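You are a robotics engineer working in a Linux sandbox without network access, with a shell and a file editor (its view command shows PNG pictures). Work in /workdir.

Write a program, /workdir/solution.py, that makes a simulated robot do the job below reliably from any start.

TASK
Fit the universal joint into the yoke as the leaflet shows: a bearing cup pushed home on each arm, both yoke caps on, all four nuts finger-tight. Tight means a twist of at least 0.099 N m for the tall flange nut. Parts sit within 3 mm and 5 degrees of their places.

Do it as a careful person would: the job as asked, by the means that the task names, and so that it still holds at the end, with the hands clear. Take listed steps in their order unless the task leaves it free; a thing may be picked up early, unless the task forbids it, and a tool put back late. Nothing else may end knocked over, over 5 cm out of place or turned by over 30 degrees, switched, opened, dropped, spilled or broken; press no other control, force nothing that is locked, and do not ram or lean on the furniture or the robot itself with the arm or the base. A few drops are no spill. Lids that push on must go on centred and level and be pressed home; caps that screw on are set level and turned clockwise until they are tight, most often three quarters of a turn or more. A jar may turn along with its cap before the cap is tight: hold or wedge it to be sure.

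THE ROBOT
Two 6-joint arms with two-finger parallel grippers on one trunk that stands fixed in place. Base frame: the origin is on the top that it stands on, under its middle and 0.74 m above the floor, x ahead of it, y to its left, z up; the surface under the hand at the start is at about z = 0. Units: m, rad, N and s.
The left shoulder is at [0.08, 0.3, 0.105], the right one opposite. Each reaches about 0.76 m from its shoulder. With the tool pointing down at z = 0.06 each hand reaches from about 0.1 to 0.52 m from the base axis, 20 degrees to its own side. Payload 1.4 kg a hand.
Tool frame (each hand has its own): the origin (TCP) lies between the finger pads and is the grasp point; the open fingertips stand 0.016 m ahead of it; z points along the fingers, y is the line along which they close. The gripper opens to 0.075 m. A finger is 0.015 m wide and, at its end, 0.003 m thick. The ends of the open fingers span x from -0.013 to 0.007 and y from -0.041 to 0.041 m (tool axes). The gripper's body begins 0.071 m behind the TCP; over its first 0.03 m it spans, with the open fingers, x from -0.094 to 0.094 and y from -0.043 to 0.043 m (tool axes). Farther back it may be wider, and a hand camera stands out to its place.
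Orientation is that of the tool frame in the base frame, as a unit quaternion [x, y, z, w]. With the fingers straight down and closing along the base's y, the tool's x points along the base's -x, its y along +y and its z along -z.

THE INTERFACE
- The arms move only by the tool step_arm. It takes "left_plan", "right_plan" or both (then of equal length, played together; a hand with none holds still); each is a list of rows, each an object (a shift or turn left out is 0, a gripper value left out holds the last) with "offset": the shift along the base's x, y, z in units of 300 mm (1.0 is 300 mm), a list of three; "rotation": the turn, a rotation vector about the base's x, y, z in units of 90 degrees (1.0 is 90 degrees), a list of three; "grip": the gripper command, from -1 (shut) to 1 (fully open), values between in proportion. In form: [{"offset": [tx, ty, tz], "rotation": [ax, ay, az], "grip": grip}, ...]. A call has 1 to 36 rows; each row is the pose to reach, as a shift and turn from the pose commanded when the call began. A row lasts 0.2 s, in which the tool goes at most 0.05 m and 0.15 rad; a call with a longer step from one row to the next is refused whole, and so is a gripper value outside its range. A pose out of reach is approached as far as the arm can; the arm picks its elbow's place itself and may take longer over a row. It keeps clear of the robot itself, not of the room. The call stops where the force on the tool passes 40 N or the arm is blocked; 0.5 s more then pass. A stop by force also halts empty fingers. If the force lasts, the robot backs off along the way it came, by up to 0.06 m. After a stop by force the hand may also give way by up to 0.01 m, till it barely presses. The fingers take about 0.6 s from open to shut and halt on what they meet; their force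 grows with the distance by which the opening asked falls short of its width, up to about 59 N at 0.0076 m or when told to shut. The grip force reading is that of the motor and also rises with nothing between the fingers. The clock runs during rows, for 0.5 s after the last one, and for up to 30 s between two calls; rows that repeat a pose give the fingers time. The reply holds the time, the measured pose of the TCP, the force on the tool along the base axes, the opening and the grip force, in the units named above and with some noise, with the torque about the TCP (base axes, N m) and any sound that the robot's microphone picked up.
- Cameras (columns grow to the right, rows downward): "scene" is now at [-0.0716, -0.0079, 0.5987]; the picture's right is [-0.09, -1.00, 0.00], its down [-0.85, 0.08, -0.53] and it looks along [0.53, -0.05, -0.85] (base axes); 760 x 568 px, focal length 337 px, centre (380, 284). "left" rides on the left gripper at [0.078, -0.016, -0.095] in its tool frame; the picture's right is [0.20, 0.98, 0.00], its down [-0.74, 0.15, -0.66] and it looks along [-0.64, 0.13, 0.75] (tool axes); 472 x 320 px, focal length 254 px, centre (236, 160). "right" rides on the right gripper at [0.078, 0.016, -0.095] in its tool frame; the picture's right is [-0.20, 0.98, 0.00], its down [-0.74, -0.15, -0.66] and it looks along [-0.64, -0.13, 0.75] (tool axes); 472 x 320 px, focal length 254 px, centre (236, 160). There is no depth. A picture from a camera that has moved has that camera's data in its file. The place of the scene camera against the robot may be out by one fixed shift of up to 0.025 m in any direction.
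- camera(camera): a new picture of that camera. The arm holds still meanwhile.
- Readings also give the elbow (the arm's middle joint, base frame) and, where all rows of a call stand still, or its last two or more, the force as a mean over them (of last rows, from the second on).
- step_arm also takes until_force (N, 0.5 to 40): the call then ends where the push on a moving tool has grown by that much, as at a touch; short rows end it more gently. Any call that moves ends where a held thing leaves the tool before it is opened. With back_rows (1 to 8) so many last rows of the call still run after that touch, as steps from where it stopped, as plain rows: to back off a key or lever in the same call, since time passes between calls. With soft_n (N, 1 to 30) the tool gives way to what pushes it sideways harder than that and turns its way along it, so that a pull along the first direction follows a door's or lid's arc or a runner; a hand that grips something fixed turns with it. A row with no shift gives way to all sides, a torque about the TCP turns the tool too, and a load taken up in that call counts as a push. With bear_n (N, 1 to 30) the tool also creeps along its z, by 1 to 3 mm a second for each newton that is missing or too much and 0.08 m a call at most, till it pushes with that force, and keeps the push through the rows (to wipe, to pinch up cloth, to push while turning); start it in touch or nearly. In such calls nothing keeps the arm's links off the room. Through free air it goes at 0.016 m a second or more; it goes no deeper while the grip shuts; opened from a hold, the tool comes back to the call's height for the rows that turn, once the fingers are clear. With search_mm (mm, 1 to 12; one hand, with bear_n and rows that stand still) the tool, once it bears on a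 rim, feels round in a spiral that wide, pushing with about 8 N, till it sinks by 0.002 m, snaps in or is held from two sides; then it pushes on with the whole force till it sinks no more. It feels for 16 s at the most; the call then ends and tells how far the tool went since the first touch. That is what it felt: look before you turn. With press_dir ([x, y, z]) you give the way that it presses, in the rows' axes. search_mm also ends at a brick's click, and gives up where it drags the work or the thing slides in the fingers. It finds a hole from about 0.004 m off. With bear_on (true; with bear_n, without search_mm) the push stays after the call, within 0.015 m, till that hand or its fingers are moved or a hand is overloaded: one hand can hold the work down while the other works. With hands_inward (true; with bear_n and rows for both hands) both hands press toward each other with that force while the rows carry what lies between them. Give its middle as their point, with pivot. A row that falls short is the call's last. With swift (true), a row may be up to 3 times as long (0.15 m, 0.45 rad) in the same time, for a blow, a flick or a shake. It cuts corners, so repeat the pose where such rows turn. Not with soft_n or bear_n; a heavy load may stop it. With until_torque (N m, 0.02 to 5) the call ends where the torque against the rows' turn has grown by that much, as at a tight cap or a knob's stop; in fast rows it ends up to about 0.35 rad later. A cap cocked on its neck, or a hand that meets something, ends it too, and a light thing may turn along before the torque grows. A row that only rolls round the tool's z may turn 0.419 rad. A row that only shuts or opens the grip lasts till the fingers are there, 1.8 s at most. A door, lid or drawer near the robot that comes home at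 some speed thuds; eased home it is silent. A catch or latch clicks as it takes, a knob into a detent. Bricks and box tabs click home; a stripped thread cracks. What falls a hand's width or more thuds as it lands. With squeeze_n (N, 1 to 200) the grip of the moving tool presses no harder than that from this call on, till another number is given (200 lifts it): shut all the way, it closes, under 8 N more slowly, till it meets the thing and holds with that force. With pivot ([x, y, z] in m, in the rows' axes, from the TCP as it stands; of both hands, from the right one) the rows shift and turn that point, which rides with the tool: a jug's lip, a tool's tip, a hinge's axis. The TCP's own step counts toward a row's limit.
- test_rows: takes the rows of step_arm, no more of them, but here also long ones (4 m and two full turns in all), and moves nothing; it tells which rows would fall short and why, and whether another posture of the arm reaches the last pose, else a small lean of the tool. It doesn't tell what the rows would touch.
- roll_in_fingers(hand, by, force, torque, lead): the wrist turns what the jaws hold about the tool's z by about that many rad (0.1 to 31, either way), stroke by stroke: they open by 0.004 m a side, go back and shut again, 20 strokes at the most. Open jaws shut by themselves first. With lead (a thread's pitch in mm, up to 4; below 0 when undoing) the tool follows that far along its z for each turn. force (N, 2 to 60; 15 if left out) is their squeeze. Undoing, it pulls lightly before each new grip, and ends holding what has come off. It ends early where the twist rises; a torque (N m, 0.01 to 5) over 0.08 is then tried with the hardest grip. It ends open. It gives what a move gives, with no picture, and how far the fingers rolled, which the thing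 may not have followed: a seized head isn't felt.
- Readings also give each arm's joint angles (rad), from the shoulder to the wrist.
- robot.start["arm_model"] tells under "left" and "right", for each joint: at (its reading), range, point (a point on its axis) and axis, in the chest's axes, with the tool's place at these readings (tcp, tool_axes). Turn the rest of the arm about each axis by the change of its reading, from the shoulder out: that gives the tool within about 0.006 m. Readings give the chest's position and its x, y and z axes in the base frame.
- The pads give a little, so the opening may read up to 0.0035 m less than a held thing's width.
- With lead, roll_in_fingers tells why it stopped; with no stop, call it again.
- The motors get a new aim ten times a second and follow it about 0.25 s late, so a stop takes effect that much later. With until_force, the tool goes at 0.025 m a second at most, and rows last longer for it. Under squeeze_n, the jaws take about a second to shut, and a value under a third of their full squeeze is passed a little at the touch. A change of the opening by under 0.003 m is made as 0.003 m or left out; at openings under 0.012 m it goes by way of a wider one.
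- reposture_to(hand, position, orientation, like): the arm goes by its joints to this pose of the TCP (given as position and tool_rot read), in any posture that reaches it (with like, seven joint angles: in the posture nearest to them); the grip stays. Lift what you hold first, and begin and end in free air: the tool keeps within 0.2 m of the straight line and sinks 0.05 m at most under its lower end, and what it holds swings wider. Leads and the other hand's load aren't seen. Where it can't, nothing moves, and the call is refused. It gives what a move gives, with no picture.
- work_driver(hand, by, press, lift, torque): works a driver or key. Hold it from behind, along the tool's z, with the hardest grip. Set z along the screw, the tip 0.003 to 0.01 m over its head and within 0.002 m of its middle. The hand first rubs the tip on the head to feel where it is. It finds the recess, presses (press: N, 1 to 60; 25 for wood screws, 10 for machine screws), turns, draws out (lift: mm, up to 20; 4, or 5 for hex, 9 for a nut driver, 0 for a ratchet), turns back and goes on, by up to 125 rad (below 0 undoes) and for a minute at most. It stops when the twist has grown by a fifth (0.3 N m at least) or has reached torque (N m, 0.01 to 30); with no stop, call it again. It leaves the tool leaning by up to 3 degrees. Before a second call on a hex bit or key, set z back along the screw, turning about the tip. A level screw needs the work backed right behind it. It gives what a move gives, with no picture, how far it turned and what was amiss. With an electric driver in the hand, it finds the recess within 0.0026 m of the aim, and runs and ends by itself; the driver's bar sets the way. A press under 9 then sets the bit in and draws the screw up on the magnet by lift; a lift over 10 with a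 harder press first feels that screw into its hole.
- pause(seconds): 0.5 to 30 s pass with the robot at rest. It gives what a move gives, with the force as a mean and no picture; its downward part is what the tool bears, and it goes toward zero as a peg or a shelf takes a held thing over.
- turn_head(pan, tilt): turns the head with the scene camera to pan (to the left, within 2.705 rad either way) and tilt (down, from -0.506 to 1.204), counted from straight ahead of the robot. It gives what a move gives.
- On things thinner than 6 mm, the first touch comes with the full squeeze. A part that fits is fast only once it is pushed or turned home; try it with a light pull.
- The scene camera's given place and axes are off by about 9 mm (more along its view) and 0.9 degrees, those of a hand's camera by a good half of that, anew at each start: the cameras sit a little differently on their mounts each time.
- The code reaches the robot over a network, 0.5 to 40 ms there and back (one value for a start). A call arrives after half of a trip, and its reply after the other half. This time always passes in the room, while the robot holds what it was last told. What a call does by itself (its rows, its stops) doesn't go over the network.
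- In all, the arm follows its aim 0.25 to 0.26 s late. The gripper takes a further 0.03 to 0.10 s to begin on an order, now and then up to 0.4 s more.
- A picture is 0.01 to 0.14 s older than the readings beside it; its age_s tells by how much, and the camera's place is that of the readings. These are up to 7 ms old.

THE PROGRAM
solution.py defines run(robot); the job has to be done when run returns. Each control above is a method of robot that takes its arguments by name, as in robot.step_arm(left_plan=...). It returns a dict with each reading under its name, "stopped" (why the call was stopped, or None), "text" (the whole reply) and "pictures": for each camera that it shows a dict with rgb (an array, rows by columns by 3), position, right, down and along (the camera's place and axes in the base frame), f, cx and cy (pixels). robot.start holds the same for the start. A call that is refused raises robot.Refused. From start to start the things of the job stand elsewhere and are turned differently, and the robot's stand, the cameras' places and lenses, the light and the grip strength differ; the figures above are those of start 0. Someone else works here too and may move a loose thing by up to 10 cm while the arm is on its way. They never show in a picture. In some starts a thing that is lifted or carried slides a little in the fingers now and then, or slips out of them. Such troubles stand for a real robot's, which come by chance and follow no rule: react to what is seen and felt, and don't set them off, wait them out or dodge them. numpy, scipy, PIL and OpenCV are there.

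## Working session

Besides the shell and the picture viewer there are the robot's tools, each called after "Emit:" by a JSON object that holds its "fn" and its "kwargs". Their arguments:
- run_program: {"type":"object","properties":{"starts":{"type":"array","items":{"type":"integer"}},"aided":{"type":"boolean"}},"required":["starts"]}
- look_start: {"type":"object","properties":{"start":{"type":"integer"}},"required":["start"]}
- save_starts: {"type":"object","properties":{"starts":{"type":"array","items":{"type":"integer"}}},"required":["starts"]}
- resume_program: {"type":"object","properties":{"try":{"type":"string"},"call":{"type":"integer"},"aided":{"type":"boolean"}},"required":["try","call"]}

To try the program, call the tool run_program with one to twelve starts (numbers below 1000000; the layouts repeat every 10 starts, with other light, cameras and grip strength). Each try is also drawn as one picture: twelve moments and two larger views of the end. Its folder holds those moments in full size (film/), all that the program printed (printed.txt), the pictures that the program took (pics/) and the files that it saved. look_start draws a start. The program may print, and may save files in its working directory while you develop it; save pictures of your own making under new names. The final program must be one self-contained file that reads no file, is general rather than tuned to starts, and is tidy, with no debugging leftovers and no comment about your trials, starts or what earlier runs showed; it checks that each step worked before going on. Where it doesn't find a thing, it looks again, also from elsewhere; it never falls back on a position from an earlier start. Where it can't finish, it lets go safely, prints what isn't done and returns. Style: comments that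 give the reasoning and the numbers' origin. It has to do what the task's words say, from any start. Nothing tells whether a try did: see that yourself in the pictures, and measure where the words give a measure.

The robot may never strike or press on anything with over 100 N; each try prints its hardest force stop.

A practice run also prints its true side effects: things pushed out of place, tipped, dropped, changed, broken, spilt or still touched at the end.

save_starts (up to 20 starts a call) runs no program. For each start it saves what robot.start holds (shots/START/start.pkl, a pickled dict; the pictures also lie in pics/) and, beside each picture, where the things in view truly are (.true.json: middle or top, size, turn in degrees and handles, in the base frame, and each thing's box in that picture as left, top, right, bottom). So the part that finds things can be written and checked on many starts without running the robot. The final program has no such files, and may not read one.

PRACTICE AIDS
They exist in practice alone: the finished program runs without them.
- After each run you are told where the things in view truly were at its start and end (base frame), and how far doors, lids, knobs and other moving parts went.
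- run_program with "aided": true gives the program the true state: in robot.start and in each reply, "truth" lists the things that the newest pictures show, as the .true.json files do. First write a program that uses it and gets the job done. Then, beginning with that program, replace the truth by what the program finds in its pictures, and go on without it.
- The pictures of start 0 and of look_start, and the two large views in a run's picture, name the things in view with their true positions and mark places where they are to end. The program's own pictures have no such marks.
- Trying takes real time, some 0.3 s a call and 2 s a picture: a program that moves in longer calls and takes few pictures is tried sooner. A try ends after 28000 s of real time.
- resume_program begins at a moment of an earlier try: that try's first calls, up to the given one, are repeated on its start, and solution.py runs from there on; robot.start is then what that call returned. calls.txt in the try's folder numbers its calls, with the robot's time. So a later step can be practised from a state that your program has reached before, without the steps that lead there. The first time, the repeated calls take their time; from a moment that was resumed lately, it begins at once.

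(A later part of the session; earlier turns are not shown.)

```bash
cd /workdir; cat src/arm.py
```

```text
# ---------------------------------------------------------------- arms

MOVING = [0, 1, 3, 4, 5, 6]     # the third of the seven joints listed is a dummy
UPRIGHT = np.array([0, 0, 0, 0, math.pi / 2, 0])    # the joints' readings with the arm straight up
LIMIT_BERTH = 0.05              # rad kept from a joint's end: the arm's aim lies about that far off
SPRINGS = np.array([350, 350, 350, 11, 13, 8.0])    # N m a joint gives per rad that it lags
OPENING = 0.075


class Trouble(Exception):
    """A step did not go as planned."""


def chained(points, axes, angles):
    """How each link of a chain moves when its joints turn by these angles."""
    cross, angles = np.cross(np.eye(3), axes[:, None]), np.asarray(angles)[..., None, None]
    turns = np.eye(3) + np.sin(angles) * cross + (1 - np.cos(angles)) * (cross @ cross)
    moves = np.zeros(turns.shape[:-2] + (4, 4))
    moves[..., :3, :3], moves[..., 3, 3] = turns, 1
    moves[..., :3, 3] = points - (turns @ points[..., None])[..., 0]
    for k in range(1, len(axes)):
        moves[..., k, :, :] = moves[..., k - 1, :, :] @ moves[..., k, :, :]
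    return moves


class Chain:
    """An arm's geometry, from the robot's own description. All methods take many postures at once.

    Angles count from the upright arm. That lies in one plane, and its last two axes meet in the wrist.
    """

    AXES = np.array([EZ, EY, EY, EY, EX, EZ])

    def __init__(self, model, chest):
        points, axes = np.array(model["point"])[MOVING] + chest, unit(np.array(model["axis"])[MOVING])
        moves = chained(points, axes, UPRIGHT - np.array(model["at"])[MOVING])
        self.signs = np.sign(((moves[:, :3, :3] @ axes[..., None])[..., 0] * self.AXES).sum(1))
        self.limits = np.sort(self.angles(np.array(model["range"]).T), axis=0)
        self.limits[0, 2] = 0.35        # at 0.24 rad the arm is straight, and small moves take the elbow far
        self.base = points[0] * [1, 1, 0]
        self.points = (np.array([carry(*pair) for pair in zip(moves, points)]) - self.base) * [1, 0, 1]
        self.points[4:] = self.points[5, 0], 0, self.points[4, 2]
        self.tip = pose((carry(moves[5], np.add(model["tcp"], chest)) - self.base) * [1, 0, 1])

    def angles(self, readings):
        return (np.asarray(readings)[..., MOVING] - UPRIGHT) * self.signs

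    def hinges(self, joints):
        """A point of each joint's axis, the axes, and the tool's pose."""
        moves = chained(self.points, self.AXES, joints)
        moves[..., :3, 3] += self.base
        turns = moves[..., :3, :3]
        return ((turns @ self.points[..., None])[..., 0] + moves[..., :3, 3], (turns @ self.AXES[..., None])[..., 0],
                moves[..., 5, :, :] @ self.tip)

    def tool(self, joints):
        return self.hinges(joints)[2]

    def planar(self):
        """Shoulder, upper arm, forearm and wrist link as complex numbers z + ix: a pitch multiplies them."""
        flat = self.points[1:5, 2] + 1j * self.points[1:5, 0]
        return flat[0], np.diff(flat)

    def levers(self, joints):
        """The moment of a unit weight at the wrist about each joint."""
        outward = (self.planar()[1] * np.exp(1j * np.cumsum(joints[..., 1:4], axis=-1))).imag
        levers = np.zeros(joints.shape)
        levers[..., 1:4] = np.cumsum(outward[..., ::-1], axis=-1)[..., ::-1]
        return levers

    def solve(self, places):
        """Joints for these tool poses, with the elbow up; NaN where the arm is too short."""
        places = np.asarray(places)
        axes = places[..., :3, :3]
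        wrist = places[..., :3, 3] + axes @ (self.points[5] - self.tip[:3, 3]) - self.base
        bearing = np.arctan2(wrist[..., 1], wrist[..., 0])
        cos, sin = np.cos(bearing), np.sin(bearing)
        normal = cos[..., None] * axes[..., 1, :] - sin[..., None] * axes[..., 0, :]    # the plane's, in tool axes
        pitch = np.arctan2(cos * axes[..., 0, 2] + sin * axes[..., 1, 2], axes[..., 2, 2])
        root, (upper, fore, last) = self.planar()
        span = wrist[..., 2] + 1j * np.hypot(wrist[..., 0], wrist[..., 1]) - root - last * np.exp(1j * pitch)
        with np.errstate(invalid="ignore"):
            elbow = np.arccos((abs(span) ** 2 - abs(upper) ** 2 - abs(fore) ** 2) / (2 * abs(upper * fore)))
            elbow -= np.angle(fore / upper)
            shoulder = np.angle(span / (upper + fore * np.exp(1j * elbow)))
            return np.stack([bearing, shoulder, elbow, wrap(pitch - shoulder - elbow),
                             -np.arcsin(normal[..., 2]), np.arctan2(normal[..., 0], normal[..., 1])], -1)


class Link:
    """The robot, and its newest readings."""

    def __init__(self, robot):
        self.robot, self.now = robot, dict(robot.start)

    def do(self, control, **arguments):
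        try:
            reply = getattr(self.robot, control)(**arguments)
        except self.robot.Refused as refusal:
            raise Trouble(f"{control} was refused: {refusal}") from None
        self.now.update(reply)
        return reply


class Hand:
    """One arm with its gripper and camera. Poses in and out are true ones, not the motors' readings."""

    def __init__(self, link, side):
        self.link, self.side = link, side
        self.chain = Chain(link.now["arm_model"][side], np.array(link.now["chest position"]))
        self.told_base = self.chain.base
        self.errors = np.zeros(12)      # each joint's offset, and its sag for each metre of lever
        self.play = np.zeros(6)         # what the last sighting showed beyond that, in the joints
        self.calibrated = False
        self.bench_tint = None
        self.grip, self.aim = 1.0, self.motors
        self.home = self.motors         # where it stands at the start it is clear of everything
        picture = Picture(link.now["pictures"][side])
        self.told_mount = inverse(self.read) @ picture.told
        self.mount, self.mount_share = self.told_mount, 0.6
        self.find_fingers(picture)

    def reading(self, name):
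        return self.link.now[f"{self.side}_{name}"]

    @property
    def width(self):
        return self.reading("grip_width")

    @property
    def read(self):
        return pose(self.reading("position") + self.chain.base - self.told_base,
                    Rotation.from_quat(self.reading("tool_rot")).as_matrix())

    @property
    def motors(self):
        """The tool's pose is read more finely than the joints, so the joints are reckoned from it."""
        rough, fine = self.chain.angles(self.reading("joint angles")), self.chain.solve(self.read)
        return fine if np.abs(fine - rough).max() < 0.05 else rough

    def bend(self, joints, errors=None):
        errors = self.errors if errors is None else errors
        return errors[:6] + errors[6:12] * self.chain.levers(joints)

    def from_motors(self, motors):
        return motors + self.bend(motors) + self.play

    def to_motors(self, joints):
        return joints - self.play - self.bend(joints - self.errors[:6])

    @property
    def joints(self):
        return self.from_motors(self.motors)

    @property
    def place(self):
        return self.chain.tool(self.joints)

    def margin(self, joints):
        """How far the motors stay from their limits; far below 0 where there is no posture."""
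        with np.errstate(invalid="ignore"):
            motors = self.to_motors(joints)
        room = np.minimum(motors - self.chain.limits[0], self.chain.limits[1] - motors).min(-1)
        return np.nan_to_num(room, nan=-9.0)

    # ---- seeing

    def fingers(self):
        return [(FINGERS[side], pose(side * self.width / 2 * EY)) for side in (1, -1)]

    def find_fingers(self, picture):
        """The fingers are in every picture: where they show tells how the camera truly sits."""
        picture = picture.seen_from(self.told_mount)
        starts = [pose(self.told_mount[:3, 2] * depth * MM) for depth in range(-12, 13, 4)]
        for _, start in picture.search(self.fingers(), starts, 26, level=False)[:4]:
            match = picture.fit(self.fingers(), start, np.eye(4), belief(4, 0.3), reaches=(6, 4, 3, 2, 2))
            if match.share > self.mount_share:
                self.mount, self.mount_share = inverse(match.place) @ self.told_mount, match.share

    def look(self, mend_mount=False):
        picture = Picture(self.link.do("camera", camera=self.side)["pictures"][self.side], self.bench_tint)
        if mend_mount:
            self.find_fingers(picture)
        self.bench_tint = picture.bench_tint
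        picture.motors, picture.tool = self.motors, self.place
        picture.camera = picture.tool @ self.mount
        picture.in_front = [(shape, inverse(self.mount) @ T) for shape, T in self.fingers()]
        return picture

    def calibrate(self, target, sightings):
        """Fit the joints' errors and the base's place to sightings of a known pose.

        Each sighting is (motors, that pose in the camera's frame). Gives how far each is then off.
        """
        motors, seen = (np.array(column) for column in zip(*sightings))
        self.chain.base = self.told_base
        # Offsets of a few degrees, sag of about one, a camera known to a millimetre, and the
        # scene camera's error, which all places on the bench have in common.
        spreads = np.r_[np.full(12, 3 * DEG), np.full(3, 0.7 * MM), np.full(3, 0.3 * DEG), 0.015, 0.015]

        def misses(scaled):
            x = scaled * spreads
            places = self.chain.tool(motors + self.bend(motors, x)) @ nudged(self.mount, x[12:18]) @ seen
            shifts = places[:, :3, 3] + np.r_[x[18:], 0] - target[:3, 3]
            turns = turn_vector(places[:, :3, :3] @ target[:3, :3].T)
            return np.r_[shifts.ravel() / (0.6 * MM), turns.ravel() / (0.3 * DEG), scaled]

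        fitted = least_squares(misses, np.zeros(20), loss="soft_l1", f_scale=2)
        x = fitted.x * spreads
        self.errors, self.play, self.chain.base = x[:12], np.zeros(6), self.told_base + np.r_[x[18:], 0]
        return np.linalg.norm(fitted.fun[:3 * len(motors)].reshape(-1, 3), axis=1) * 0.6 * MM

    def correct(self, picture, true, seen):
        """A fixed thing at its true pose showed as if at another: the hand is off by the difference."""
        shift = true @ inverse(seen)
        picture.tool, picture.camera = shift @ picture.tool, shift @ picture.camera
        joints = self.chain.solve(picture.tool)
        if np.isfinite(joints).all():
            self.play = joints - picture.motors - self.bend(picture.motors)

    # ---- its own room

    def body(self, width):
        """The gripper, the wrist and the camera as balls in the tool's frame: x, y, z, radius."""
        camera, stalk = self.mount[:3, 3] - 0.009 * self.mount[:3, 2], np.array([-0.014, 0, -0.125])
        groups = [(grid((-82, -44, -4), (-31, 0, 31), [-70]) * MM, 14),
                  (grid((-62, -30, -2), np.array([-1, 1]) * (width / 2 / MM + 14), [-60]) * MM, 13),
                  (grid([-44], [0], (-100, -135, -170, -205)) * MM, 36),
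                  (np.linspace(stalk, camera, 4)[1:3], 11), ([camera], 20)]
        return np.vstack([np.c_[points, np.full(len(points), radius * MM)] for points, radius in groups])

    def balls(self, joints, width=OPENING):
        """For each posture the centres of the hand's balls, then 4 of the forearm, then 4 of the upper arm; and radii."""
        points, _, tools = self.chain.hinges(np.reshape(joints, (-1, 6)))
        body = self.body(width)
        links = [points[:, k] + share * (points[:, k + 1] - points[:, k]) for k in (2, 1) for share in (0.4, 0.6, 0.8, 1)]
        return np.concatenate([carry_each(tools, body[:, :3]), np.stack(links, 1)], 1), np.r_[body[:, 3], np.full(8, 0.045)]

    # ---- moving

    def aimed(self, pressing=True):
        return self.from_motors(self.aim) if pressing else self.joints

    def run(self, path, width=None, pressing=False, **options):
        """Send rows through these postures; gives why the move ended early, or None.

        Rows count from the arm's own aim, which lies a little off where it stands. In free air that
        lag is kept, so each move takes out the miss of the one before. While pressing it must not
        add up, so then the rows count from the posture that was last aimed at.
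        """
        if width is not None:
            self.grip = float(np.clip(2 * width / OPENING - 1, -1, 1))
        stations = [self.aim if pressing else self.motors]
        for motors in self.to_motors(np.array(path)):       # a row may go 0.05 m and 0.15 rad at most
            step = gap(*self.chain.tool([stations[-1], motors]))
            count = 1 + int(max(size(step[:3]) / 0.044, size(step[3:]) / 0.14))
            stations += list(np.linspace(stations[-1], motors, count + 1)[1:])
        for first in range(0, len(stations) - 1, 36):
            here, *places = self.chain.tool(stations[first:first + 37])
            rows = [{"offset": (step[:3] / 0.3).tolist(), "rotation": (step[3:] / (math.pi / 2)).tolist(),
                     "grip": self.grip} for step in (gap(here, there).round(7) for there in places)]
            reply = self.link.do("step_arm", **{self.side + "_plan": rows}, **options)
            ending = reply["stopped"] or ("out of reach" if "out of reach" in reply["text"] else None)
            if ending:
                self.aim = self.motors
                return ending
        self.aim = stations[-1]
        return None

    def glide(self, *places, pace=0.012, rest=2, pressing=False, **options):
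        """Go on straight lines through the poses, so far in a row, and rest for some rows."""
        poses, last = [], self.chain.tool(self.aimed(pressing))
        for place in places:
            step = gap(last, place)
            count = max(1, math.ceil(size(step[:3]) / pace), math.ceil(size(step[3:]) / 0.135))
            poses += [nudged(last, step * (k + 1) / count) for k in range(count)]
            last = place
        path = self.chain.solve(poses)
        if self.margin(path).min() < -0.02:
            raise Trouble("a straight move is out of reach")
        return self.run(list(path) + [path[-1]] * rest, pressing=pressing, **options)

    def open_to(self, width, **options):
        return self.run([self.aimed()] * 2, width, pressing=True, **options)

    def press(self, place, force):
        """Press with the fingertips: aim beyond the pose by what each joint's spring needs for its share."""
        joints = self.chain.solve(place)
        points, axes, _ = self.chain.hinges(joints)
        aim = joints + np.cross(axes, carry(place, FINGER_SKIN[0] * EZ) - points) @ force / SPRINGS
        return self.run(list(np.linspace(self.aimed(), aim, 6)[1:]) + [aim] * 2, pressing=True)
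```

```bash
cd /workdir; cat src/bench.py
```

```text
# ---------------------------------------------------------------- the bench

CELL = 0.004
MAP_CORNER, MAP_CELLS = np.array([-0.5, -1.0]), (350, 500)      # all that the arms can reach
UNSEEN, GREEN, WOOD, PLATE, DARK, LIGHT = range(6)              # the last two: something lies there
AXIS = pose(AXIS_HEIGHT * MM * EZ)


def opened(mask, pixels):
    """The mask without what is narrower than so many pixels."""
    return cv2.morphologyEx(mask.astype(np.uint8), cv2.MORPH_OPEN, np.ones((pixels, pixels), np.uint8)) > 0


def grown(mask, pixels):
    return cv2.dilate(mask.astype(np.uint8), np.ones((2 * pixels + 1,) * 2, np.uint8)) > 0


def distance_from(mask):
    """Each cell's distance from the marked ones, below 0 among them."""
    outside, inside = (cv2.distanceTransform(m.astype(np.uint8), cv2.DIST_L2, 5) for m in (~mask, mask))
    return np.clip(outside - inside, -500, 500) * CELL


def nearest_value(values, known):
    """For each cell, the value of the nearest known one."""
    return values[tuple(ndimage.distance_transform_edt(~known, return_distances=False, return_indices=True))]


def column_distance(beside, above):
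    return np.hypot(np.maximum(beside, 0), np.maximum(above, 0)) + np.minimum(np.maximum(beside, above), 0)


class Thing:
    def __init__(self, kind, place):
        self.kind, self.place = kind, place


class Bench:
    """What stands and lies round the robot, as the pictures have shown it.

    All places count from the yoke as the scene camera first showed it; each hand is tied to that.
    """

    def __init__(self, yoke):
        self.yoke, self.leaflet = yoke, []
        self.fitted, self.loose = [], []        # things in the yoke, and those that were seen from close by
        self.cells = np.dstack([*(np.indices(MAP_CELLS) * CELL + MAP_CORNER[:, None, None]),
                                np.full(MAP_CELLS, PLATE_TOP * MM)])
        self.labels = np.full(MAP_CELLS, UNSEEN, np.uint8)
        self.top, self.walls = np.ones(MAP_CELLS, bool), np.zeros(MAP_CELLS, bool)
        self.layers = []

    def index(self, points):
        return tuple(np.clip(((points[..., :2] - MAP_CORNER) / CELL + 0.5).astype(int), 0, np.array(MAP_CELLS) - 1).T)

    def near(self, point, radius):
        return np.linalg.norm(self.cells[..., :2] - point[:2], axis=-1) < radius

    def assembly(self, without=None):
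        return [(YOKE, self.yoke)] + [(thing.kind.shape, thing.place) for thing in self.fitted if thing is not without]

    def sample(self, picture, image):
        """An image's value at each cell; 0 where the cell is out of view or seen too flatly."""
        offsets = self.cells - picture.camera[:3, 3]
        values = cv2.remap(image.astype(np.uint8), picture.project(self.cells).astype(np.float32), None, cv2.INTER_NEAREST)
        return values * (np.linalg.norm(offsets, axis=-1) < -2.6 * offsets[..., 2]) * (offsets @ picture.camera[:3, 2] > 0.02)

    # ---- tall things

    def gather(self, pictures, test, hidden, robot):
        """For each cell: 1 where a test of its pixel holds, -1 where it does not, 0 where no picture shows it."""
        found = np.zeros(MAP_CELLS, np.uint8)
        for picture in pictures:
            values = self.sample(picture, (1 + test(picture)) * ~picture.cover(hidden, 0.012, robot))
            found = np.where(found > 0, found, values)
        return np.array([0, -1, 1], np.float32)[found]

    def find_leaflet(self, pictures, robot):
        """Its foot is a straight edge, 420 mm long, that faces the yoke and has bench past both ends."""
        bare = self.gather(pictures, lambda picture: picture.map("ground") > -0.2, self.assembly(), robot)
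        around, best = self.cells[..., :2] - self.yoke[:2, 3], 0.5
        away, window = np.linalg.norm(around, axis=-1), np.dstack(np.indices((131, 131)) - 65) * CELL / MM
        for yaw in np.arange(-180, 0, 2) * DEG:
            u, v = np.moveaxis(window @ turn(yaw * EZ)[:2, :2], 2, 0)
            zones = [(abs(u) < 205) & (abs(v - 14) < 12), (abs(u) < 205) & (abs(v + 14) < 12),
                     (abs(abs(u) - 228) < 14) & (abs(v - 10) < 8)]
            kernel = sum(share * zone / zone.sum() for share, zone in zip((-0.4, 0.3, 0.3), zones))
            scores = cv2.filter2D(bare, -1, kernel) * (away < 0.42) * (around @ turn(yaw * EZ)[:2, 1] > 0.7 * away)
            if scores.max() > best:
                best, foot = scores.max(), self.cells[np.unravel_index(scores.argmax(), MAP_CELLS)] * [1, 1, 0]
                self.leaflet = [(LEAFLET, lying_at(foot, yaw) @ pose(-LEAFLET.corners[:, 1].min() * EY))]

    def find_walls(self, pictures, robot):
        """Whatever else is wide and pale is taken to be tall. The floor is browner than the walls."""
        def is_pale(picture):
            tint = cv2.blur(picture.tint, (7, 7))
            return (np.abs(tint[..., 0] - 0.08) < 0.115) & (tint[..., 1] < -0.12) & (picture.light > 0.45)

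        green = opened(self.gather(pictures, lambda picture: picture.like("green") > 0.5, self.leaflet, robot) > 0, 8)
        outline = cv2.convexHull(cv2.findNonZero(green.astype(np.uint8)))
        self.top = cv2.fillConvexPoly(np.zeros(MAP_CELLS, np.uint8), outline, 1) > 0
        pale = self.gather(pictures, is_pale, self.assembly() + self.leaflet, robot)
        beyond = nearest_value(pale, (pale != 0) & ~grown(self.top, 5)) > 0
        self.walls = opened(np.where(self.top, pale > 0, beyond), 16)
        self.refresh()

    # ---- low things

    def chart(self, picture):
        """Enter what a picture shows: bare bench, and blobs small enough to be a part."""
        grounds = np.array([picture.like("green", 1.3), picture.like("wood"), picture.like("blue")])
        labels = (GREEN + grounds.argmax(0)).astype(np.uint8)
        # Bright metal mirrors the colour it lies on, but it stands out from the light around it.
        pixels_a_mm = picture.f * MM / picture.camera[2, 3]
        usual = cv2.medianBlur(np.clip(picture.light * 80, 0, 255).astype(np.uint8), 2 * int(20 * pixels_a_mm) + 1) / 80
        odd = (grounds.max(0) < 0.3) | (picture.light < 0.3) | (np.abs(picture.light - usual) > 0.3 * usual + 0.05)
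        stroke = max(2, int(2.5 * pixels_a_mm))
        odd = ~opened(~opened(odd, 2), stroke)
        upper = Shape()
        upper.pieces = YOKE.pieces[1:]      # a part may lie on the plate
        hidden = picture.cover([(upper, self.yoke)] + self.assembly()[1:], 0.002) | picture.cover(self.leaflet, 0.006)
        known = picture.cover([(thing.kind.shape, thing.place) for thing in self.loose], 0.006)
        cut = picture.cover(picture.fingers(), 0.002)
        cut[:2], cut[-2:], cut[:, :2], cut[:, -2:] = True, True, True, True
        count, blobs, boxes, middles = cv2.connectedComponentsWithStats(
            opened(odd & ~hidden & ~known & ~cut, stroke + 1).astype(np.uint8))
        depths = carry(inverse(picture.camera), picture.on_level(middles, 0.008))[:, 2]
        unsure = boxes[:, 2:4].max(1) * depths / picture.f > 0.11      # the spider is the widest part, 77 mm
        unsure[blobs[grown(cut, 2)]], unsure[0] = True, False
        labels[blobs > 0] = np.where(picture.light < 0.75, DARK, LIGHT)[blobs > 0]
        labels[hidden | known | cut | grown(unsure[blobs], stroke)] = UNSEEN
        seen = self.sample(picture, labels)
        self.labels = np.where(seen > 0, seen, self.labels)
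        self.refresh()

    def clear_round(self, thing):
        """From now on the thing's own shape stands for it, and for its blob."""
        close = self.near(thing.place[:3, 3], thing.kind.shape.reach + 0.03)
        close[close] = thing.kind.shape.distance(carry(inverse(thing.place), self.cells[close])) < 0.02
        self.labels[close] = nearest_value(self.labels, np.isin(self.labels, (GREEN, WOOD, PLATE)))[close]
        self.refresh()

    def refresh(self):
        """Distances from the walls, from the board, and from where a part does or may lie (27 mm at most)."""
        low = opened(self.labels == UNSEEN, 3) | (self.labels >= DARK)
        self.layers = [(distance_from(self.walls) - 0.015, 9.0), (distance_from(low), 0.027),
                       (distance_from(opened(self.labels == WOOD, 4)), PLATE_TOP * MM)]

    def support(self, point):
        """The height of what a part lies on there."""
        on_plate = (np.abs(carry(inverse(self.yoke), point)[:2]) < YOKE.pieces[0][0].max(0)[:2]).all()
        around = self.labels[self.near(point, 0.03)]
        return PLATE_TOP * MM * bool(on_plate or np.sum(around == WOOD) > np.sum(around == GREEN))

    def glimpses(self, kind):
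        """Each blob's middle, and how unlike that kind of part it is."""
        count, blobs = cv2.connectedComponents(grown((self.labels >= DARK) & self.top, 1).astype(np.uint8))
        for k in range(1, count):
            cells = (blobs == k) & (self.labels >= DARK)
            if cells.sum() >= 4:
                light = np.mean(self.labels[cells] == LIGHT)
                shade = light if kind is CAPS else max(0.0, 1 - 4 * light)
                yield self.cells[cells].mean(0), abs(math.log(cells.sum() * CELL ** 2 / kind.area)) + 1.5 * shade

    def identify(self, picture, point):
        """The part that a close picture shows at about this point, or None."""
        others = self.assembly()
        radius = int(0.022 * picture.f / size(point - picture.camera[:3, 3]))
        best, best_merit = None, 1.0
        for kind in KINDS:
            for rest, period in kind.rests:
                places = [lying_at([*point[:2], self.support(point)], yaw) @ rest for yaw in np.arange(0, period, 15 * DEG)]
                for _, start in picture.search(single(kind.shape), places, radius, others, alone=True)[:2]:
                    match = picture.fit(single(kind.shape), start, start, belief([5, 5, 3], [1.5, 1.5, 10]), others)
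                    template = picture.template(single(kind.shape), match.place, others, alone=True)
                    merit = match.share + 2 * picture.slide(template, 1)[0] if match.count > 30 else 0
                    if merit > best_merit:
                        best, best_merit = Thing(kind, match.place), merit
        return best

    # ---- room

    def distance(self, points, without=None):
        """How far each point is from the bench and from all on it. What is known less well counts as nearer."""
        room, cells = points[:, 2].copy(), self.index(points)
        for beside, top in self.layers:
            room = np.minimum(room, column_distance(beside[cells], points[:, 2] - top))
        solids = [(*solid, 0.0) for solid in self.assembly(without)] + [(*solid, 0.008) for solid in self.leaflet]
        for thing in self.loose:
            if thing is not without:
                solids.append((thing.kind.shape, thing.place, 0.002))
            if thing.kind is CUPS and thing.place[2, 3] > 0.019:
                solids.append((CRADLE, lying_at(thing.place[:3, 3], heading(thing.place[:3, 0])), 0.0))
        for shape, place, doubt in solids:
            near = np.flatnonzero(np.linalg.norm(points - place[:3, 3], axis=1) - shape.reach - doubt < np.minimum(room, 0.09))
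            room[near] = np.minimum(room[near], shape.distance(carry(inverse(place), points[near])) - doubt)
        return room


def find_yoke(picture):
    """The best match of the yoke round any yellow blob (its rest for the spider), or None."""
    _, _, boxes, middles = cv2.connectedComponentsWithStats((picture.like("yellow", 1.3) > 0.4).astype(np.uint8))
    found = []
    for middle in middles[1:][boxes[1:, 4] > 30]:
        point = picture.on_level(middle, (AXIS_HEIGHT - 12) * MM) * [1, 1, 0]
        if size(point) < 0.6:
            found += picture.search(single(YOKE), [lying_at(point, yaw * DEG) for yaw in range(-180, 0, 6)], 8)[:1]
    score, start = max(found, key=lambda entry: entry[0], default=(0, None))
    if score < 0.12:
        return None
    return picture.fit(single(YOKE), start, start, belief([20, 20, 15], [0.5, 0.5, 10]), reaches=(4, 3, 3, 2, 2)).place
```

```bash
cd /workdir; cat src/plan.py
```

```text
# ---------------------------------------------------------------- room to move

class Room:
    """The arms among the things. One works at a time; the other waits where it stood at the start."""

    def __init__(self, hands, bench):
        self.hands, self.bench = hands, bench
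        self.failures = []      # (hand, tool pose) where something went wrong

    def columns(self):
        """The robot's own standing parts, as (foot, radius, top): the camera's mast and the arms' feet."""
        middle = (self.hands[0].chain.base + self.hands[1].chain.base) / 2 - self.hands[0].told_base * [1, 0, 0]
        return [(middle, 0.062, 0.05), (middle, 0.04, 0.7)] + [(hand.chain.base, 0.055, 0.15) for hand in self.hands]

    def outline(self):
        """Balls that cover the robot in a picture, with a berth for what is not known of its pose."""
        balls = [(foot + z * EZ, radius + 0.025) for foot, radius, top in self.columns()
                 for z in np.linspace(0, min(top, 0.4), 6)]
        for hand in self.hands:
            (centres,), radii = hand.balls(hand.joints)
            balls += zip(centres, radii + 0.04)
            balls += [(hand.chain.base + side * 0.07 * EY, 0.075) for side in (1, -1)]
        return balls

    def clearance(self, hand, joints, width, load=None, without=None):
        """For each posture: the least distance of the arm, its fingers and a load (shape, pose in the hand)."""
        centres, radii = hand.balls(joints, width)
        skin = finger_points(width)
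        if load:
            skin = np.vstack([skin, carry(load[1], load[0].corners[::1 + len(load[0].corners) // 60])])
        points = np.concatenate([carry_each(hand.chain.tool(np.reshape(joints, (-1, 6))), skin), centres], 1)
        room = self.bench.distance(points.reshape(-1, 3), without).reshape(points.shape[:2])
        for foot, radius, top in self.columns():
            count = -4 if foot is hand.chain.base else None     # the upper arm starts in its own foot
            offsets = points[:, :count] - foot
            distance = column_distance(np.hypot(offsets[..., 0], offsets[..., 1]) - radius, offsets[..., 2] - top)
            room[:, :count] = np.minimum(room[:, :count], distance)
        room[:, len(skin):] -= radii
        other = self.hands[hand is self.hands[0]]
        (theirs,), their_radii = other.balls(other.from_motors(other.home))
        upper_arm = np.linalg.norm(centres[:, :-8, None] - centres[:, None, -4:], axis=-1) - radii[:-8, None] - 0.035
        other_arm = np.linalg.norm(centres[:, :, None] - theirs, axis=-1) - radii[:, None] - their_radii - 0.05
        return np.min([room.min(1), upper_arm.min((1, 2)), other_arm.min((1, 2))], axis=0)

    def risk(self, hand, tools, widths, without=None, thorough=True):
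        """What speaks against each tool pose: 1 for a berth of 1.2 mm; infinite where it can't be taken."""
        joints = hand.chain.solve(tools)
        margin, widths = hand.margin(joints), np.broadcast_to(widths, np.shape(tools)[:-2])
        risk = np.where(margin > LIMIT_BERTH, 0.05 / np.maximum(margin, LIMIT_BERTH), np.inf)
        for width in np.unique(widths) if thorough else ():
            some = np.isfinite(risk) & (widths == width)
            if some.any():
                chunks = np.array_split(joints[some], 1 + some.sum() // 500)
                clear = np.concatenate([self.clearance(hand, chunk, width, without=without) for chunk in chunks])
                risk[some] += np.where(clear > 0.4 * MM, 1.2 * MM / np.maximum(clear, 0.4 * MM), np.inf)
        for failed, place in self.failures if thorough else ():
            apart = np.linalg.norm((np.asarray(tools) - place)[..., :3, :] * [0.06, 0.06, 0.06, 1], axis=(-1, -2))
            risk += 1.5 * (failed is hand) * np.exp(-(apart / 0.04) ** 2)
        return risk

    def route(self, hand, goal, width, load, berth):
        """Postures close together, and their clearances, from where the hand is to the goal; or None.

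        The shortest way through random postures near the straight one. A leg is only checked once a
        way uses it. Near the two ends it need not be clearer than they are.
        """
        start, chance = hand.joints, np.random.default_rng(len(self.failures))
        ends = hand.chain.tool(np.array([start, goal]))[:, :3, 3]
        ends_clear = self.clearance(hand, [start, goal], width, load)

        def spare(joints):
            clear = self.clearance(hand, joints, width, load)
            away = np.linalg.norm(hand.chain.tool(joints)[:, None, :3, 3] - ends, axis=-1)
            return clear, clear - np.minimum(berth, (ends_clear - MM + 0.12 * away).min(1))

        shares = np.clip(chance.uniform(-0.5, 1.5, (400, 1)), 0, 1)
        noise = chance.normal(size=(400, 6)) * [0.15, 0.35, 0.35, 0.3, 0.1, 0.15] * chance.uniform(0.1, 1.3, (400, 1))
        raised = hand.chain.solve([pose(z * EZ) @ hand.chain.tool(end) for end in (start, goal) for z in (0.02, 0.05, 0.09)])
        nodes = np.vstack([raised, start + shares * (goal - start) + noise])
        nodes = nodes[hand.margin(nodes) > LIMIT_BERTH]
        nodes = np.vstack([start, goal, nodes[spare(nodes)[1] > 0][:120]])
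        marks = np.c_[nodes * [0.2, 0.15, 0.12, 0.08, 0.08, 0.05], hand.chain.tool(nodes)[:, :3, 3]]
        lengths = np.linalg.norm(marks[:, None] - marks, axis=-1)
        costs, legs = lengths * (1 + 0.5 * lengths) + 0.08, {}
        for _ in range(400):
            total, before = dijkstra(costs, indices=1, return_predecessors=True)
            if not np.isfinite(total[0]):
                break
            a, way = 0, []
            while a != 1:
                b = before[a]
                if (a, b) not in legs:
                    joints = np.linspace(nodes[a], nodes[b], 2 + int(lengths[a, b] / 0.008))[1:]
                    clear, room = spare(joints)
                    if room.min() < 0:
                        costs[a, b] = costs[b, a] = 0       # no leg
                        break
                    legs[a, b] = joints, clear
                way.append(legs[a, b])
                a = b
            else:
                return tuple(np.concatenate(column) for column in zip(*way))
        return None

    def travel(self, hand, goal, width=None, load=None):
        """Go to a posture round all that is in the way, slowly where it is near; the fingers go to the width."""
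        berth = 0.016 if hand.calibrated else 0.04
        widest = max(width or 0, hand.width)
        way = self.route(hand, goal, widest, load, berth) or self.route(hand, goal, widest, load, berth / 2)
        if way is None:
            raise Trouble("there is no clear way")
        joints, clear = way
        places, rows, last = hand.chain.tool(joints), [], hand.place
        for k in range(len(joints) - 1):
            step, pace = gap(last, places[k + 1]), np.clip(clear[max(k - 3, 0):k + 5].min(), 0.012, 0.042)
            if size(step[:3]) > pace or size(step[3:]) > 0.138:
                rows.append(joints[k])
                last = places[k]
        ending = hand.run(rows + [goal, goal], width)
        if ending:
            raise Trouble(ending)

    def views(self, hand, point, distances=(0.18, 0.22, 0.27)):
        """Tool poses whose camera has the point in the clear part of its picture, over the fingers; and risks."""
        ray = hand.mount[:3, :3] @ unit([0, -math.tan(18 * DEG), 1])
        options = grid(np.arange(0, 360, 15) * DEG, np.array([0, 15, 30, 45]) * DEG, distances)
        axes = np.array([hanging(yaw, pitch) for yaw, pitch, _ in options])
        tools = np.array([pose(point - R @ (hand.mount[:3, 3] + ray * d), R) for R, d in zip(axes, options[:, 2])])
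        risks = self.risk(hand, tools, OPENING, thorough=False) + 8 * (options[:, 2] - distances[0])
        index = np.flatnonzero(np.isfinite(risks))
        if len(index):
            spare = self.clearance(hand, hand.chain.solve(tools[index]), OPENING) - (0.008 if hand.calibrated else 0.03)
            risks[index] += np.where(spare > 0, 0.006 / np.maximum(spare, 1e-4), np.inf)
        return tools[np.isfinite(risks)], risks[np.isfinite(risks)]


# ---------------------------------------------------------------- choosing grasps

HOVER = pose(0.035 * EZ)        # from this far up a part is approached, and so far it is lifted
STOP_COST = 2.5                 # of putting a part down to take it anew
SPARE, SLACK = 0.014, 0.006     # how much wider than a part the fingers open to take it, and to let it go


class Goal:
    """A place in the yoke. The part comes in against the way out, from lead away; the hand may let go short."""

    def __init__(self, name, kind, seat, way_out, lead, shorts):
        self.name, self.kind, self.seat, self.way_out = name, kind, seat, np.array(way_out, float)
        self.lead, self.shorts = lead * MM, np.array(shorts) * MM
        self.thing, self.done = None, False     # the part in this place, once there is one


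class Choice:
    """A hand, its pose in the part's frame, and where the part is then: a pose, or a distance short of the seat."""

    def __init__(self, cost, hand=None, grasp=None, width=None, place=None, short=None):
        self.cost, self.hand, self.grasp, self.width, self.place, self.short = cost, hand, grasp, width, place, short


def cheapest(choices):
    return min(choices, key=lambda choice: choice.cost, default=Choice(np.inf))


class Planner:
    """The least risky way of a part to its seat: straight, or by stops on the bench where it is taken anew.

    Stops hand a part over to the other arm, turn it round, or turn it over.
    """

    TILTS = (0, 0.27, -0.27)    # a part put down leaning by up to 15 degrees still falls on the face meant

    def __init__(self, room, goal, seat):
        self.room, self.goal, self.kind, self.seat = room, goal, goal.kind, seat
        self.direct = {hand: self.seat_risks(hand, self.kind.grasps).min((0, 2)) for hand in room.hands}
        self.stops, self.ahead = None, self.direct      # for each hand and grasp, the cost still to come

    def risks(self, hand, grasps, place, moves, spare, **options):
        """Risks by move (a level one, of the part at this place), by grasp and by the part's symmetry."""
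        holds = place @ self.kind.symmetries @ grasps.poses[:, None]
        lowest = np.min(holds[..., 2, :] @ np.c_[finger_points(0), np.ones(2 * len(FINGER_SKIN))].T, axis=-1)
        slant = np.abs(holds[..., 2, 1])
        some = (holds[..., 2, 2] < -0.45) & (slant < 0.55) & (lowest > MM + slant * grasps.widths[:, None] / 2)
        widths = np.minimum(grasps.widths + spare, OPENING)[np.nonzero(some)[0]]
        table = np.full((len(moves),) + some.shape, np.inf, np.float32)
        table[:, some] = self.room.risk(hand, np.array(moves)[:, None] @ holds[some], widths, **options)
        return table + 2.5 * slant.astype(np.float32) + grasps.costs[:, None].astype(np.float32) / 2

    def seat_risks(self, hand, grasps):
        goal, out = self.goal, self.seat[:3, :3] @ self.goal.way_out
        risks = self.risks(hand, grasps, self.seat, [pose(out * d) for d in (*goal.shorts, goal.lead)], SLACK)
        on_the_way = np.maximum.accumulate(risks[::-1])[:0:-1]
        return on_the_way + 0.04 * goal.shorts[:, None, None] / MM + 0.4 * (not hand.calibrated)

    def bench_risks(self, hand, grasps, place, without=None):
        return self.risks(hand, grasps, place, [np.eye(4), HOVER], SPARE, without=without).max(0)

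    def pick(self, thing):
        """The grasp to begin with."""
        def best(hand):
            costs = risks[hand] + self.ahead[hand][:, None] + 0.4 * (not hand.calibrated)
            g, s = np.unravel_index(costs.argmin(), costs.shape)
            return Choice(costs[g, s], hand, self.kind.symmetries[s] @ grasps.poses[g], grasps.widths[g])

        grasps = self.kind.grasps
        risks = {hand: self.bench_risks(hand, grasps, thing.place, thing) for hand in self.room.hands}
        if cheapest(map(best, self.room.hands)).cost > STOP_COST + 2:
            self.consider_stops()
        return cheapest(map(best, self.room.hands))

    def consider_stops(self):
        """Clear spots near the yoke, with each rest and yaw; then the cost to come, over up to three stops."""
        if self.stops is not None:
            return
        bench, grasps = self.room.bench, self.kind.grasps
        spots = bench.cells[::12, ::12][(distance_from(bench.labels != GREEN) > self.kind.shape.reach + 0.022)[::12, ::12]]
        spots = spots[np.argsort(np.linalg.norm(spots - bench.yoke[:3, 3], axis=1))][:36] * [1, 1, 0]
        self.stops = [(rest, np.array([lying_at(spot, yaw) for spot in spots for yaw in np.arange(0, period, 30 * DEG)]))
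                      for rest, period in self.kind.rests if len(spots)]
        if not self.stops:
            return
        tables = {hand: [self.stop_risks(hand, grasps.tilted(tilt)) + 4 * abs(tilt) for tilt in self.TILTS]
                  for hand in self.room.hands}
        for _ in range(3):
            self.onward = np.min([(tables[hand][0] + self.ahead[hand]).min(1) for hand in tables], axis=0) + STOP_COST
            self.ahead = {hand: np.minimum(self.direct[hand], (np.min(tables[hand], 0) + self.onward[:, None]).min(0))
                          for hand in tables}

    def stop_risks(self, hand, grasps):
        """By stop and grasp, for reach alone."""
        return np.concatenate([self.risks(hand, grasps, rest, moves, SPARE, thorough=False).min(2) + 0.3
                               for rest, moves in self.stops])

    def put(self, hand, grasp, width):
        """Where to bring a part that is held: to its seat, or to a stop."""
        held = Grasps([(grasp, round(width, 3), 0.0)])
        risks = self.seat_risks(hand, held)[:, 0]
        short, s = np.unravel_index(risks.argmin(), risks.shape)
        best = Choice(risks[short, s], hand, place=self.kind.symmetries[s], short=self.goal.shorts[short])
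        if best.cost > STOP_COST + 1.5:
            self.consider_stops()
        if not self.stops:
            return best
        places = np.concatenate([moves @ rest for rest, moves in self.stops])
        hopes = np.array([self.stop_risks(hand, held.tilted(tilt))[:, 0] + 4 * abs(tilt) + self.onward for tilt in self.TILTS])
        for tried, index in enumerate(np.argsort(hopes, axis=None)[:150]):     # now with all that stands near
            t, k = np.unravel_index(index, hopes.shape)
            if hopes[t, k] > best.cost - 0.5 - 0.05 * tried:
                break
            tilt = spin(self.TILTS[t] * grasp[:3, 1])
            risks = self.bench_risks(hand, held.tilted(self.TILTS[t]), places[k])[0] + 4 * abs(self.TILTS[t]) + STOP_COST
            if risks.min() < best.cost:
                cost = risks.min() + self.pick(Thing(self.kind, places[k])).cost
                best = cheapest([best, Choice(cost, hand, place=places[k] @ self.kind.symmetries[risks.argmin()] @ tilt)])
        return best
```

```bash
cd /workdir; cat tools/env.py tools/mk.sh tools/x.sh tools/t11.py; cat src/draw.py src/dbg.py
```

```text
import sys,pickle,json,time,glob;sys.path.insert(0,'/workdir/tools')
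from sheet import sheet
import os
for _m in ('geo','parts','vision','kinds','arm','bench','plan','job','draw'):
    if os.path.exists(f'/workdir/src/{_m}.py'): exec(compile(open(f'/workdir/src/{_m}.py').read(),f'/workdir/src/{_m}.py','exec'))
np.set_printoptions(linewidth=200,suppress=True)
#!/bin/bash
# mk.sh a.py b.py ... -> solution.py
cat "$@" > /workdir/solution.py; python3 -m py_compile /workdir/solution.py
cd /workdir; tools/mk.sh src/geo.py src/parts.py src/vision.py src/arm.py src/dbg.py src/xa.py src/xb.py
exec(open('/workdir/tools/env.py').read())
class R: Refused=KeyError
ims=[]
for n in eval(sys.argv[1]):
  st=pickle.load(open(f'shots/{n}/start.pkl','rb')); r=R(); r.start=st; L=Link(r);hs=[Hand(L,s) for s in('right','left')]
  tr=json.load(open(glob.glob(f'shots/{n}/pics/*scene*.true.json')[0]))['things']
  t=time.time();pic=Picture(st['pictures']['scene']);Y=find_yoke(pic);W=lying_at(Y[:3,3]*[1,1,0],heading(Y[:3,0]));pic.camera=W@inverse(Y)@pic.camera
  b=Bench(W);room=Room(hs,b);robot=room.outline()
  t1=time.time();b.find_leaflet([pic],robot);b.find_walls([pic],robot);t2=time.time();b.chart(pic)
  sh=W[:2,3]-pickle.load(open('v/lay.pkl','rb'))[n%10][:2,3]
  lf=[x for x in tr if 'joint leaflet' in x['name']]
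  e=[(x['name'].split()[-1],min((size(p[:2]-sh-x['centre'][:2]),m) for p,m in b.glimpses(k))) for k in KINDS for x in tr if x['name'].split()[-1]==k.name]
  print(n,'yoke',g6(W,Y),'leaflet',fmt((b.leaflet[0][1][:2,3]-sh-lf[0]['centre'][:2])*1e3,0)+f" {heading(b.leaflet[0][1][:3,0])/DEG-lf[0]['yaw']:.0f}" if b.leaflet and lf else bool(b.leaflet),len(list(b.glimpses(NUTS))),' '.join(f'{a[:3]}{d*1e3:.0f}/{m:.1f}' for a,(d,m) in e),f'{t1-t:.1f} {t2-t1:.1f} {time.time()-t2:.1f}')
  ims.append(mapimg(b)[0:660,50:950])
sheet(ims[:12],'v/a.png',4,0.5,eval(sys.argv[1]))


import pickle as _pk
def draw(pic,items,s=3,crop=None,rgb=None):
    im=cv2.resize(np.clip(pic.smooth,0,255).astype(np.uint8) if rgb is None else rgb,None,fx=s,fy=s,interpolation=cv2.INTER_CUBIC)
    cols=[(255,0,255),(0,255,255),(255,255,0),(255,80,0),(0,255,0)]
    for k,(shape,T) in enumerate(items):
        w,q,pixels,normals=pic.trace(shape,T,items[:k]+items[k+1:])
        for p,n in zip(pixels,normals):
            t=n[::-1]*[1,-1]*0.7
            a,b=((p+0.5-t)*s-0.5)*16,((p+0.5+t)*s-0.5)*16
            cv2.line(im,tuple(int(v) for v in a),tuple(int(v) for v in b),cols[k%5],1,cv2.LINE_AA,4)
    if crop: im=im[int(crop[1]*s):int(crop[3]*s),int(crop[0]*s):int(crop[2]*s)]
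    return im
SC=np.array([1e3]*3+[180/np.pi]*3)
def fmt(v,n=1): return '['+' '.join(f'{x:.{n}f}' for x in np.ravel(v))+']'
def g6(A,B): return fmt(gap(A,B)*SC)
def p6(T): return g6(np.eye(4),T)

def mapimg(b,s=2):
    pal=np.array([(0,0,0),(40,140,60),(200,160,90),(40,60,200),(255,0,255),(255,255,0)],np.uint8)
    im=pal[b.labels];im[b.walls]=im[b.walls]//2+110
    im=cv2.resize(im,None,fx=s,fy=s,interpolation=cv2.INTER_NEAREST)
    for sh,T in b.assembly()+b.leaflet+[(t.kind.shape,t.place) for t in b.loose]:
        for c,_ in sh.pieces[:1 if sh is YOKE else 99]:
            p=((carry(T,c)[:,:2]-MAP_CORNER)/CELL+0.5)*s
            cv2.polylines(im,[cv2.convexHull(p[:,::-1].round().astype(np.int32))],True,(255,255,255),1)
    return im[::-1,::-1].copy()


import pickle as _pk
def draw(pic,items,s=3,crop=None,rgb=None):
    im=cv2.resize(np.clip(pic.smooth,0,255).astype(np.uint8) if rgb is None else rgb,None,fx=s,fy=s,interpolation=cv2.INTER_CUBIC)
    cols=[(255,0,255),(0,255,255),(255,255,0),(255,80,0),(0,255,0)]
    for k,(shape,T) in enumerate(items):
        w,q,pixels,normals=pic.trace(shape,T,items[:k]+items[k+1:])
        for p,n in zip(pixels,normals):
            t=n[::-1]*[1,-1]*0.7
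            a,b=((p+0.5-t)*s-0.5)*16,((p+0.5+t)*s-0.5)*16
            cv2.line(im,tuple(int(v) for v in a),tuple(int(v) for v in b),cols[k%5],1,cv2.LINE_AA,4)
    if crop: im=im[int(crop[1]*s):int(crop[3]*s),int(crop[0]*s):int(crop[2]*s)]
    return im
SC=np.array([1e3]*3+[180/np.pi]*3)
def fmt(v,n=1): return '['+' '.join(f'{x:.{n}f}' for x in np.ravel(v))+']'
def g6(A,B): return fmt(gap(A,B)*SC)
def p6(T): return g6(np.eye(4),T)
# ---- checkpoints and logging for development
import io as _io,os as _os
class _P(_pk.Pickler):
    def persistent_id(s,o):
        if o is s.robot: return ('robot',)
        if isinstance(o,type) and globals().get(o.__name__) is o and o.__module__==__name__: return ('g',o.__name__)
        if isinstance(o,Shape):
            for k,v in globals().items():
                if v is o: return ('g',k)
            for k,v in FINGERS.items():
                if v is o: return ('f',k)
class _U(_pk.Unpickler):
    def persistent_load(s,i): return s.robot if i[0]=='robot' else globals()[i[1]] if i[0]=='g' else FINGERS[i[1]]
CALLS=[0];SHOTS=[]
def keep(name,state,robot):
    with open(f'ck_{name}.pkl','wb') as f:
        p=_P(f);p.robot=robot;p.dump((CALLS[0],state))
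    print(f'== checkpoint {name} at call {CALLS[0]}')
def restore(path,robot):
    with open(path,'rb') as f:
        u=_U(f);u.robot=robot;CALLS[0],state=u.load()
    return state
_do=Link.do
def _logged(self,control,**k):
    r=_do(self,control,**k);CALLS[0]+=1
    if control=='camera': self.rgb=r['pictures'][k['camera']]['rgb']
    else:
        extra=[l for l in r['text'].split('\n') if l and not l.startswith(('left_','right_','chest','head','t:','left joints allow','right joints allow'))]
        if extra or r['stopped']: print(f'   [{CALLS[0]}] {control}',r['stopped'],extra)
    return r
Link.do=_logged
def snap(pic,items,name='',s=2):
    im=draw(pic,items,s);cv2.putText(im,f'{CALLS[0]} {name}',(3,18),0,0.7,(255,255,0),2)
    cv2.imwrite(f'd{CALLS[0]:04d}.jpg',im[:,:,::-1],[1,90])
def truth(link,name): return [t for t in link.now.get('truth',[]) if name in t['name']]
def state(h,tag=''): print(f'[{CALLS[0]}] {tag} t={h.link.now["t"]} p={fmt(h.place[:3,3]*1e3)} F={h.reading("ft_force")} M={h.reading("torque")} w={h.width*1e3:.1f} g={h.reading("gripper_force")}')
_out=open('log.txt','w') if __name__!='__main__' else None
def print(*a,**k):
    import builtins
    builtins.print(*a,**k,file=_out,flush=True)
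```

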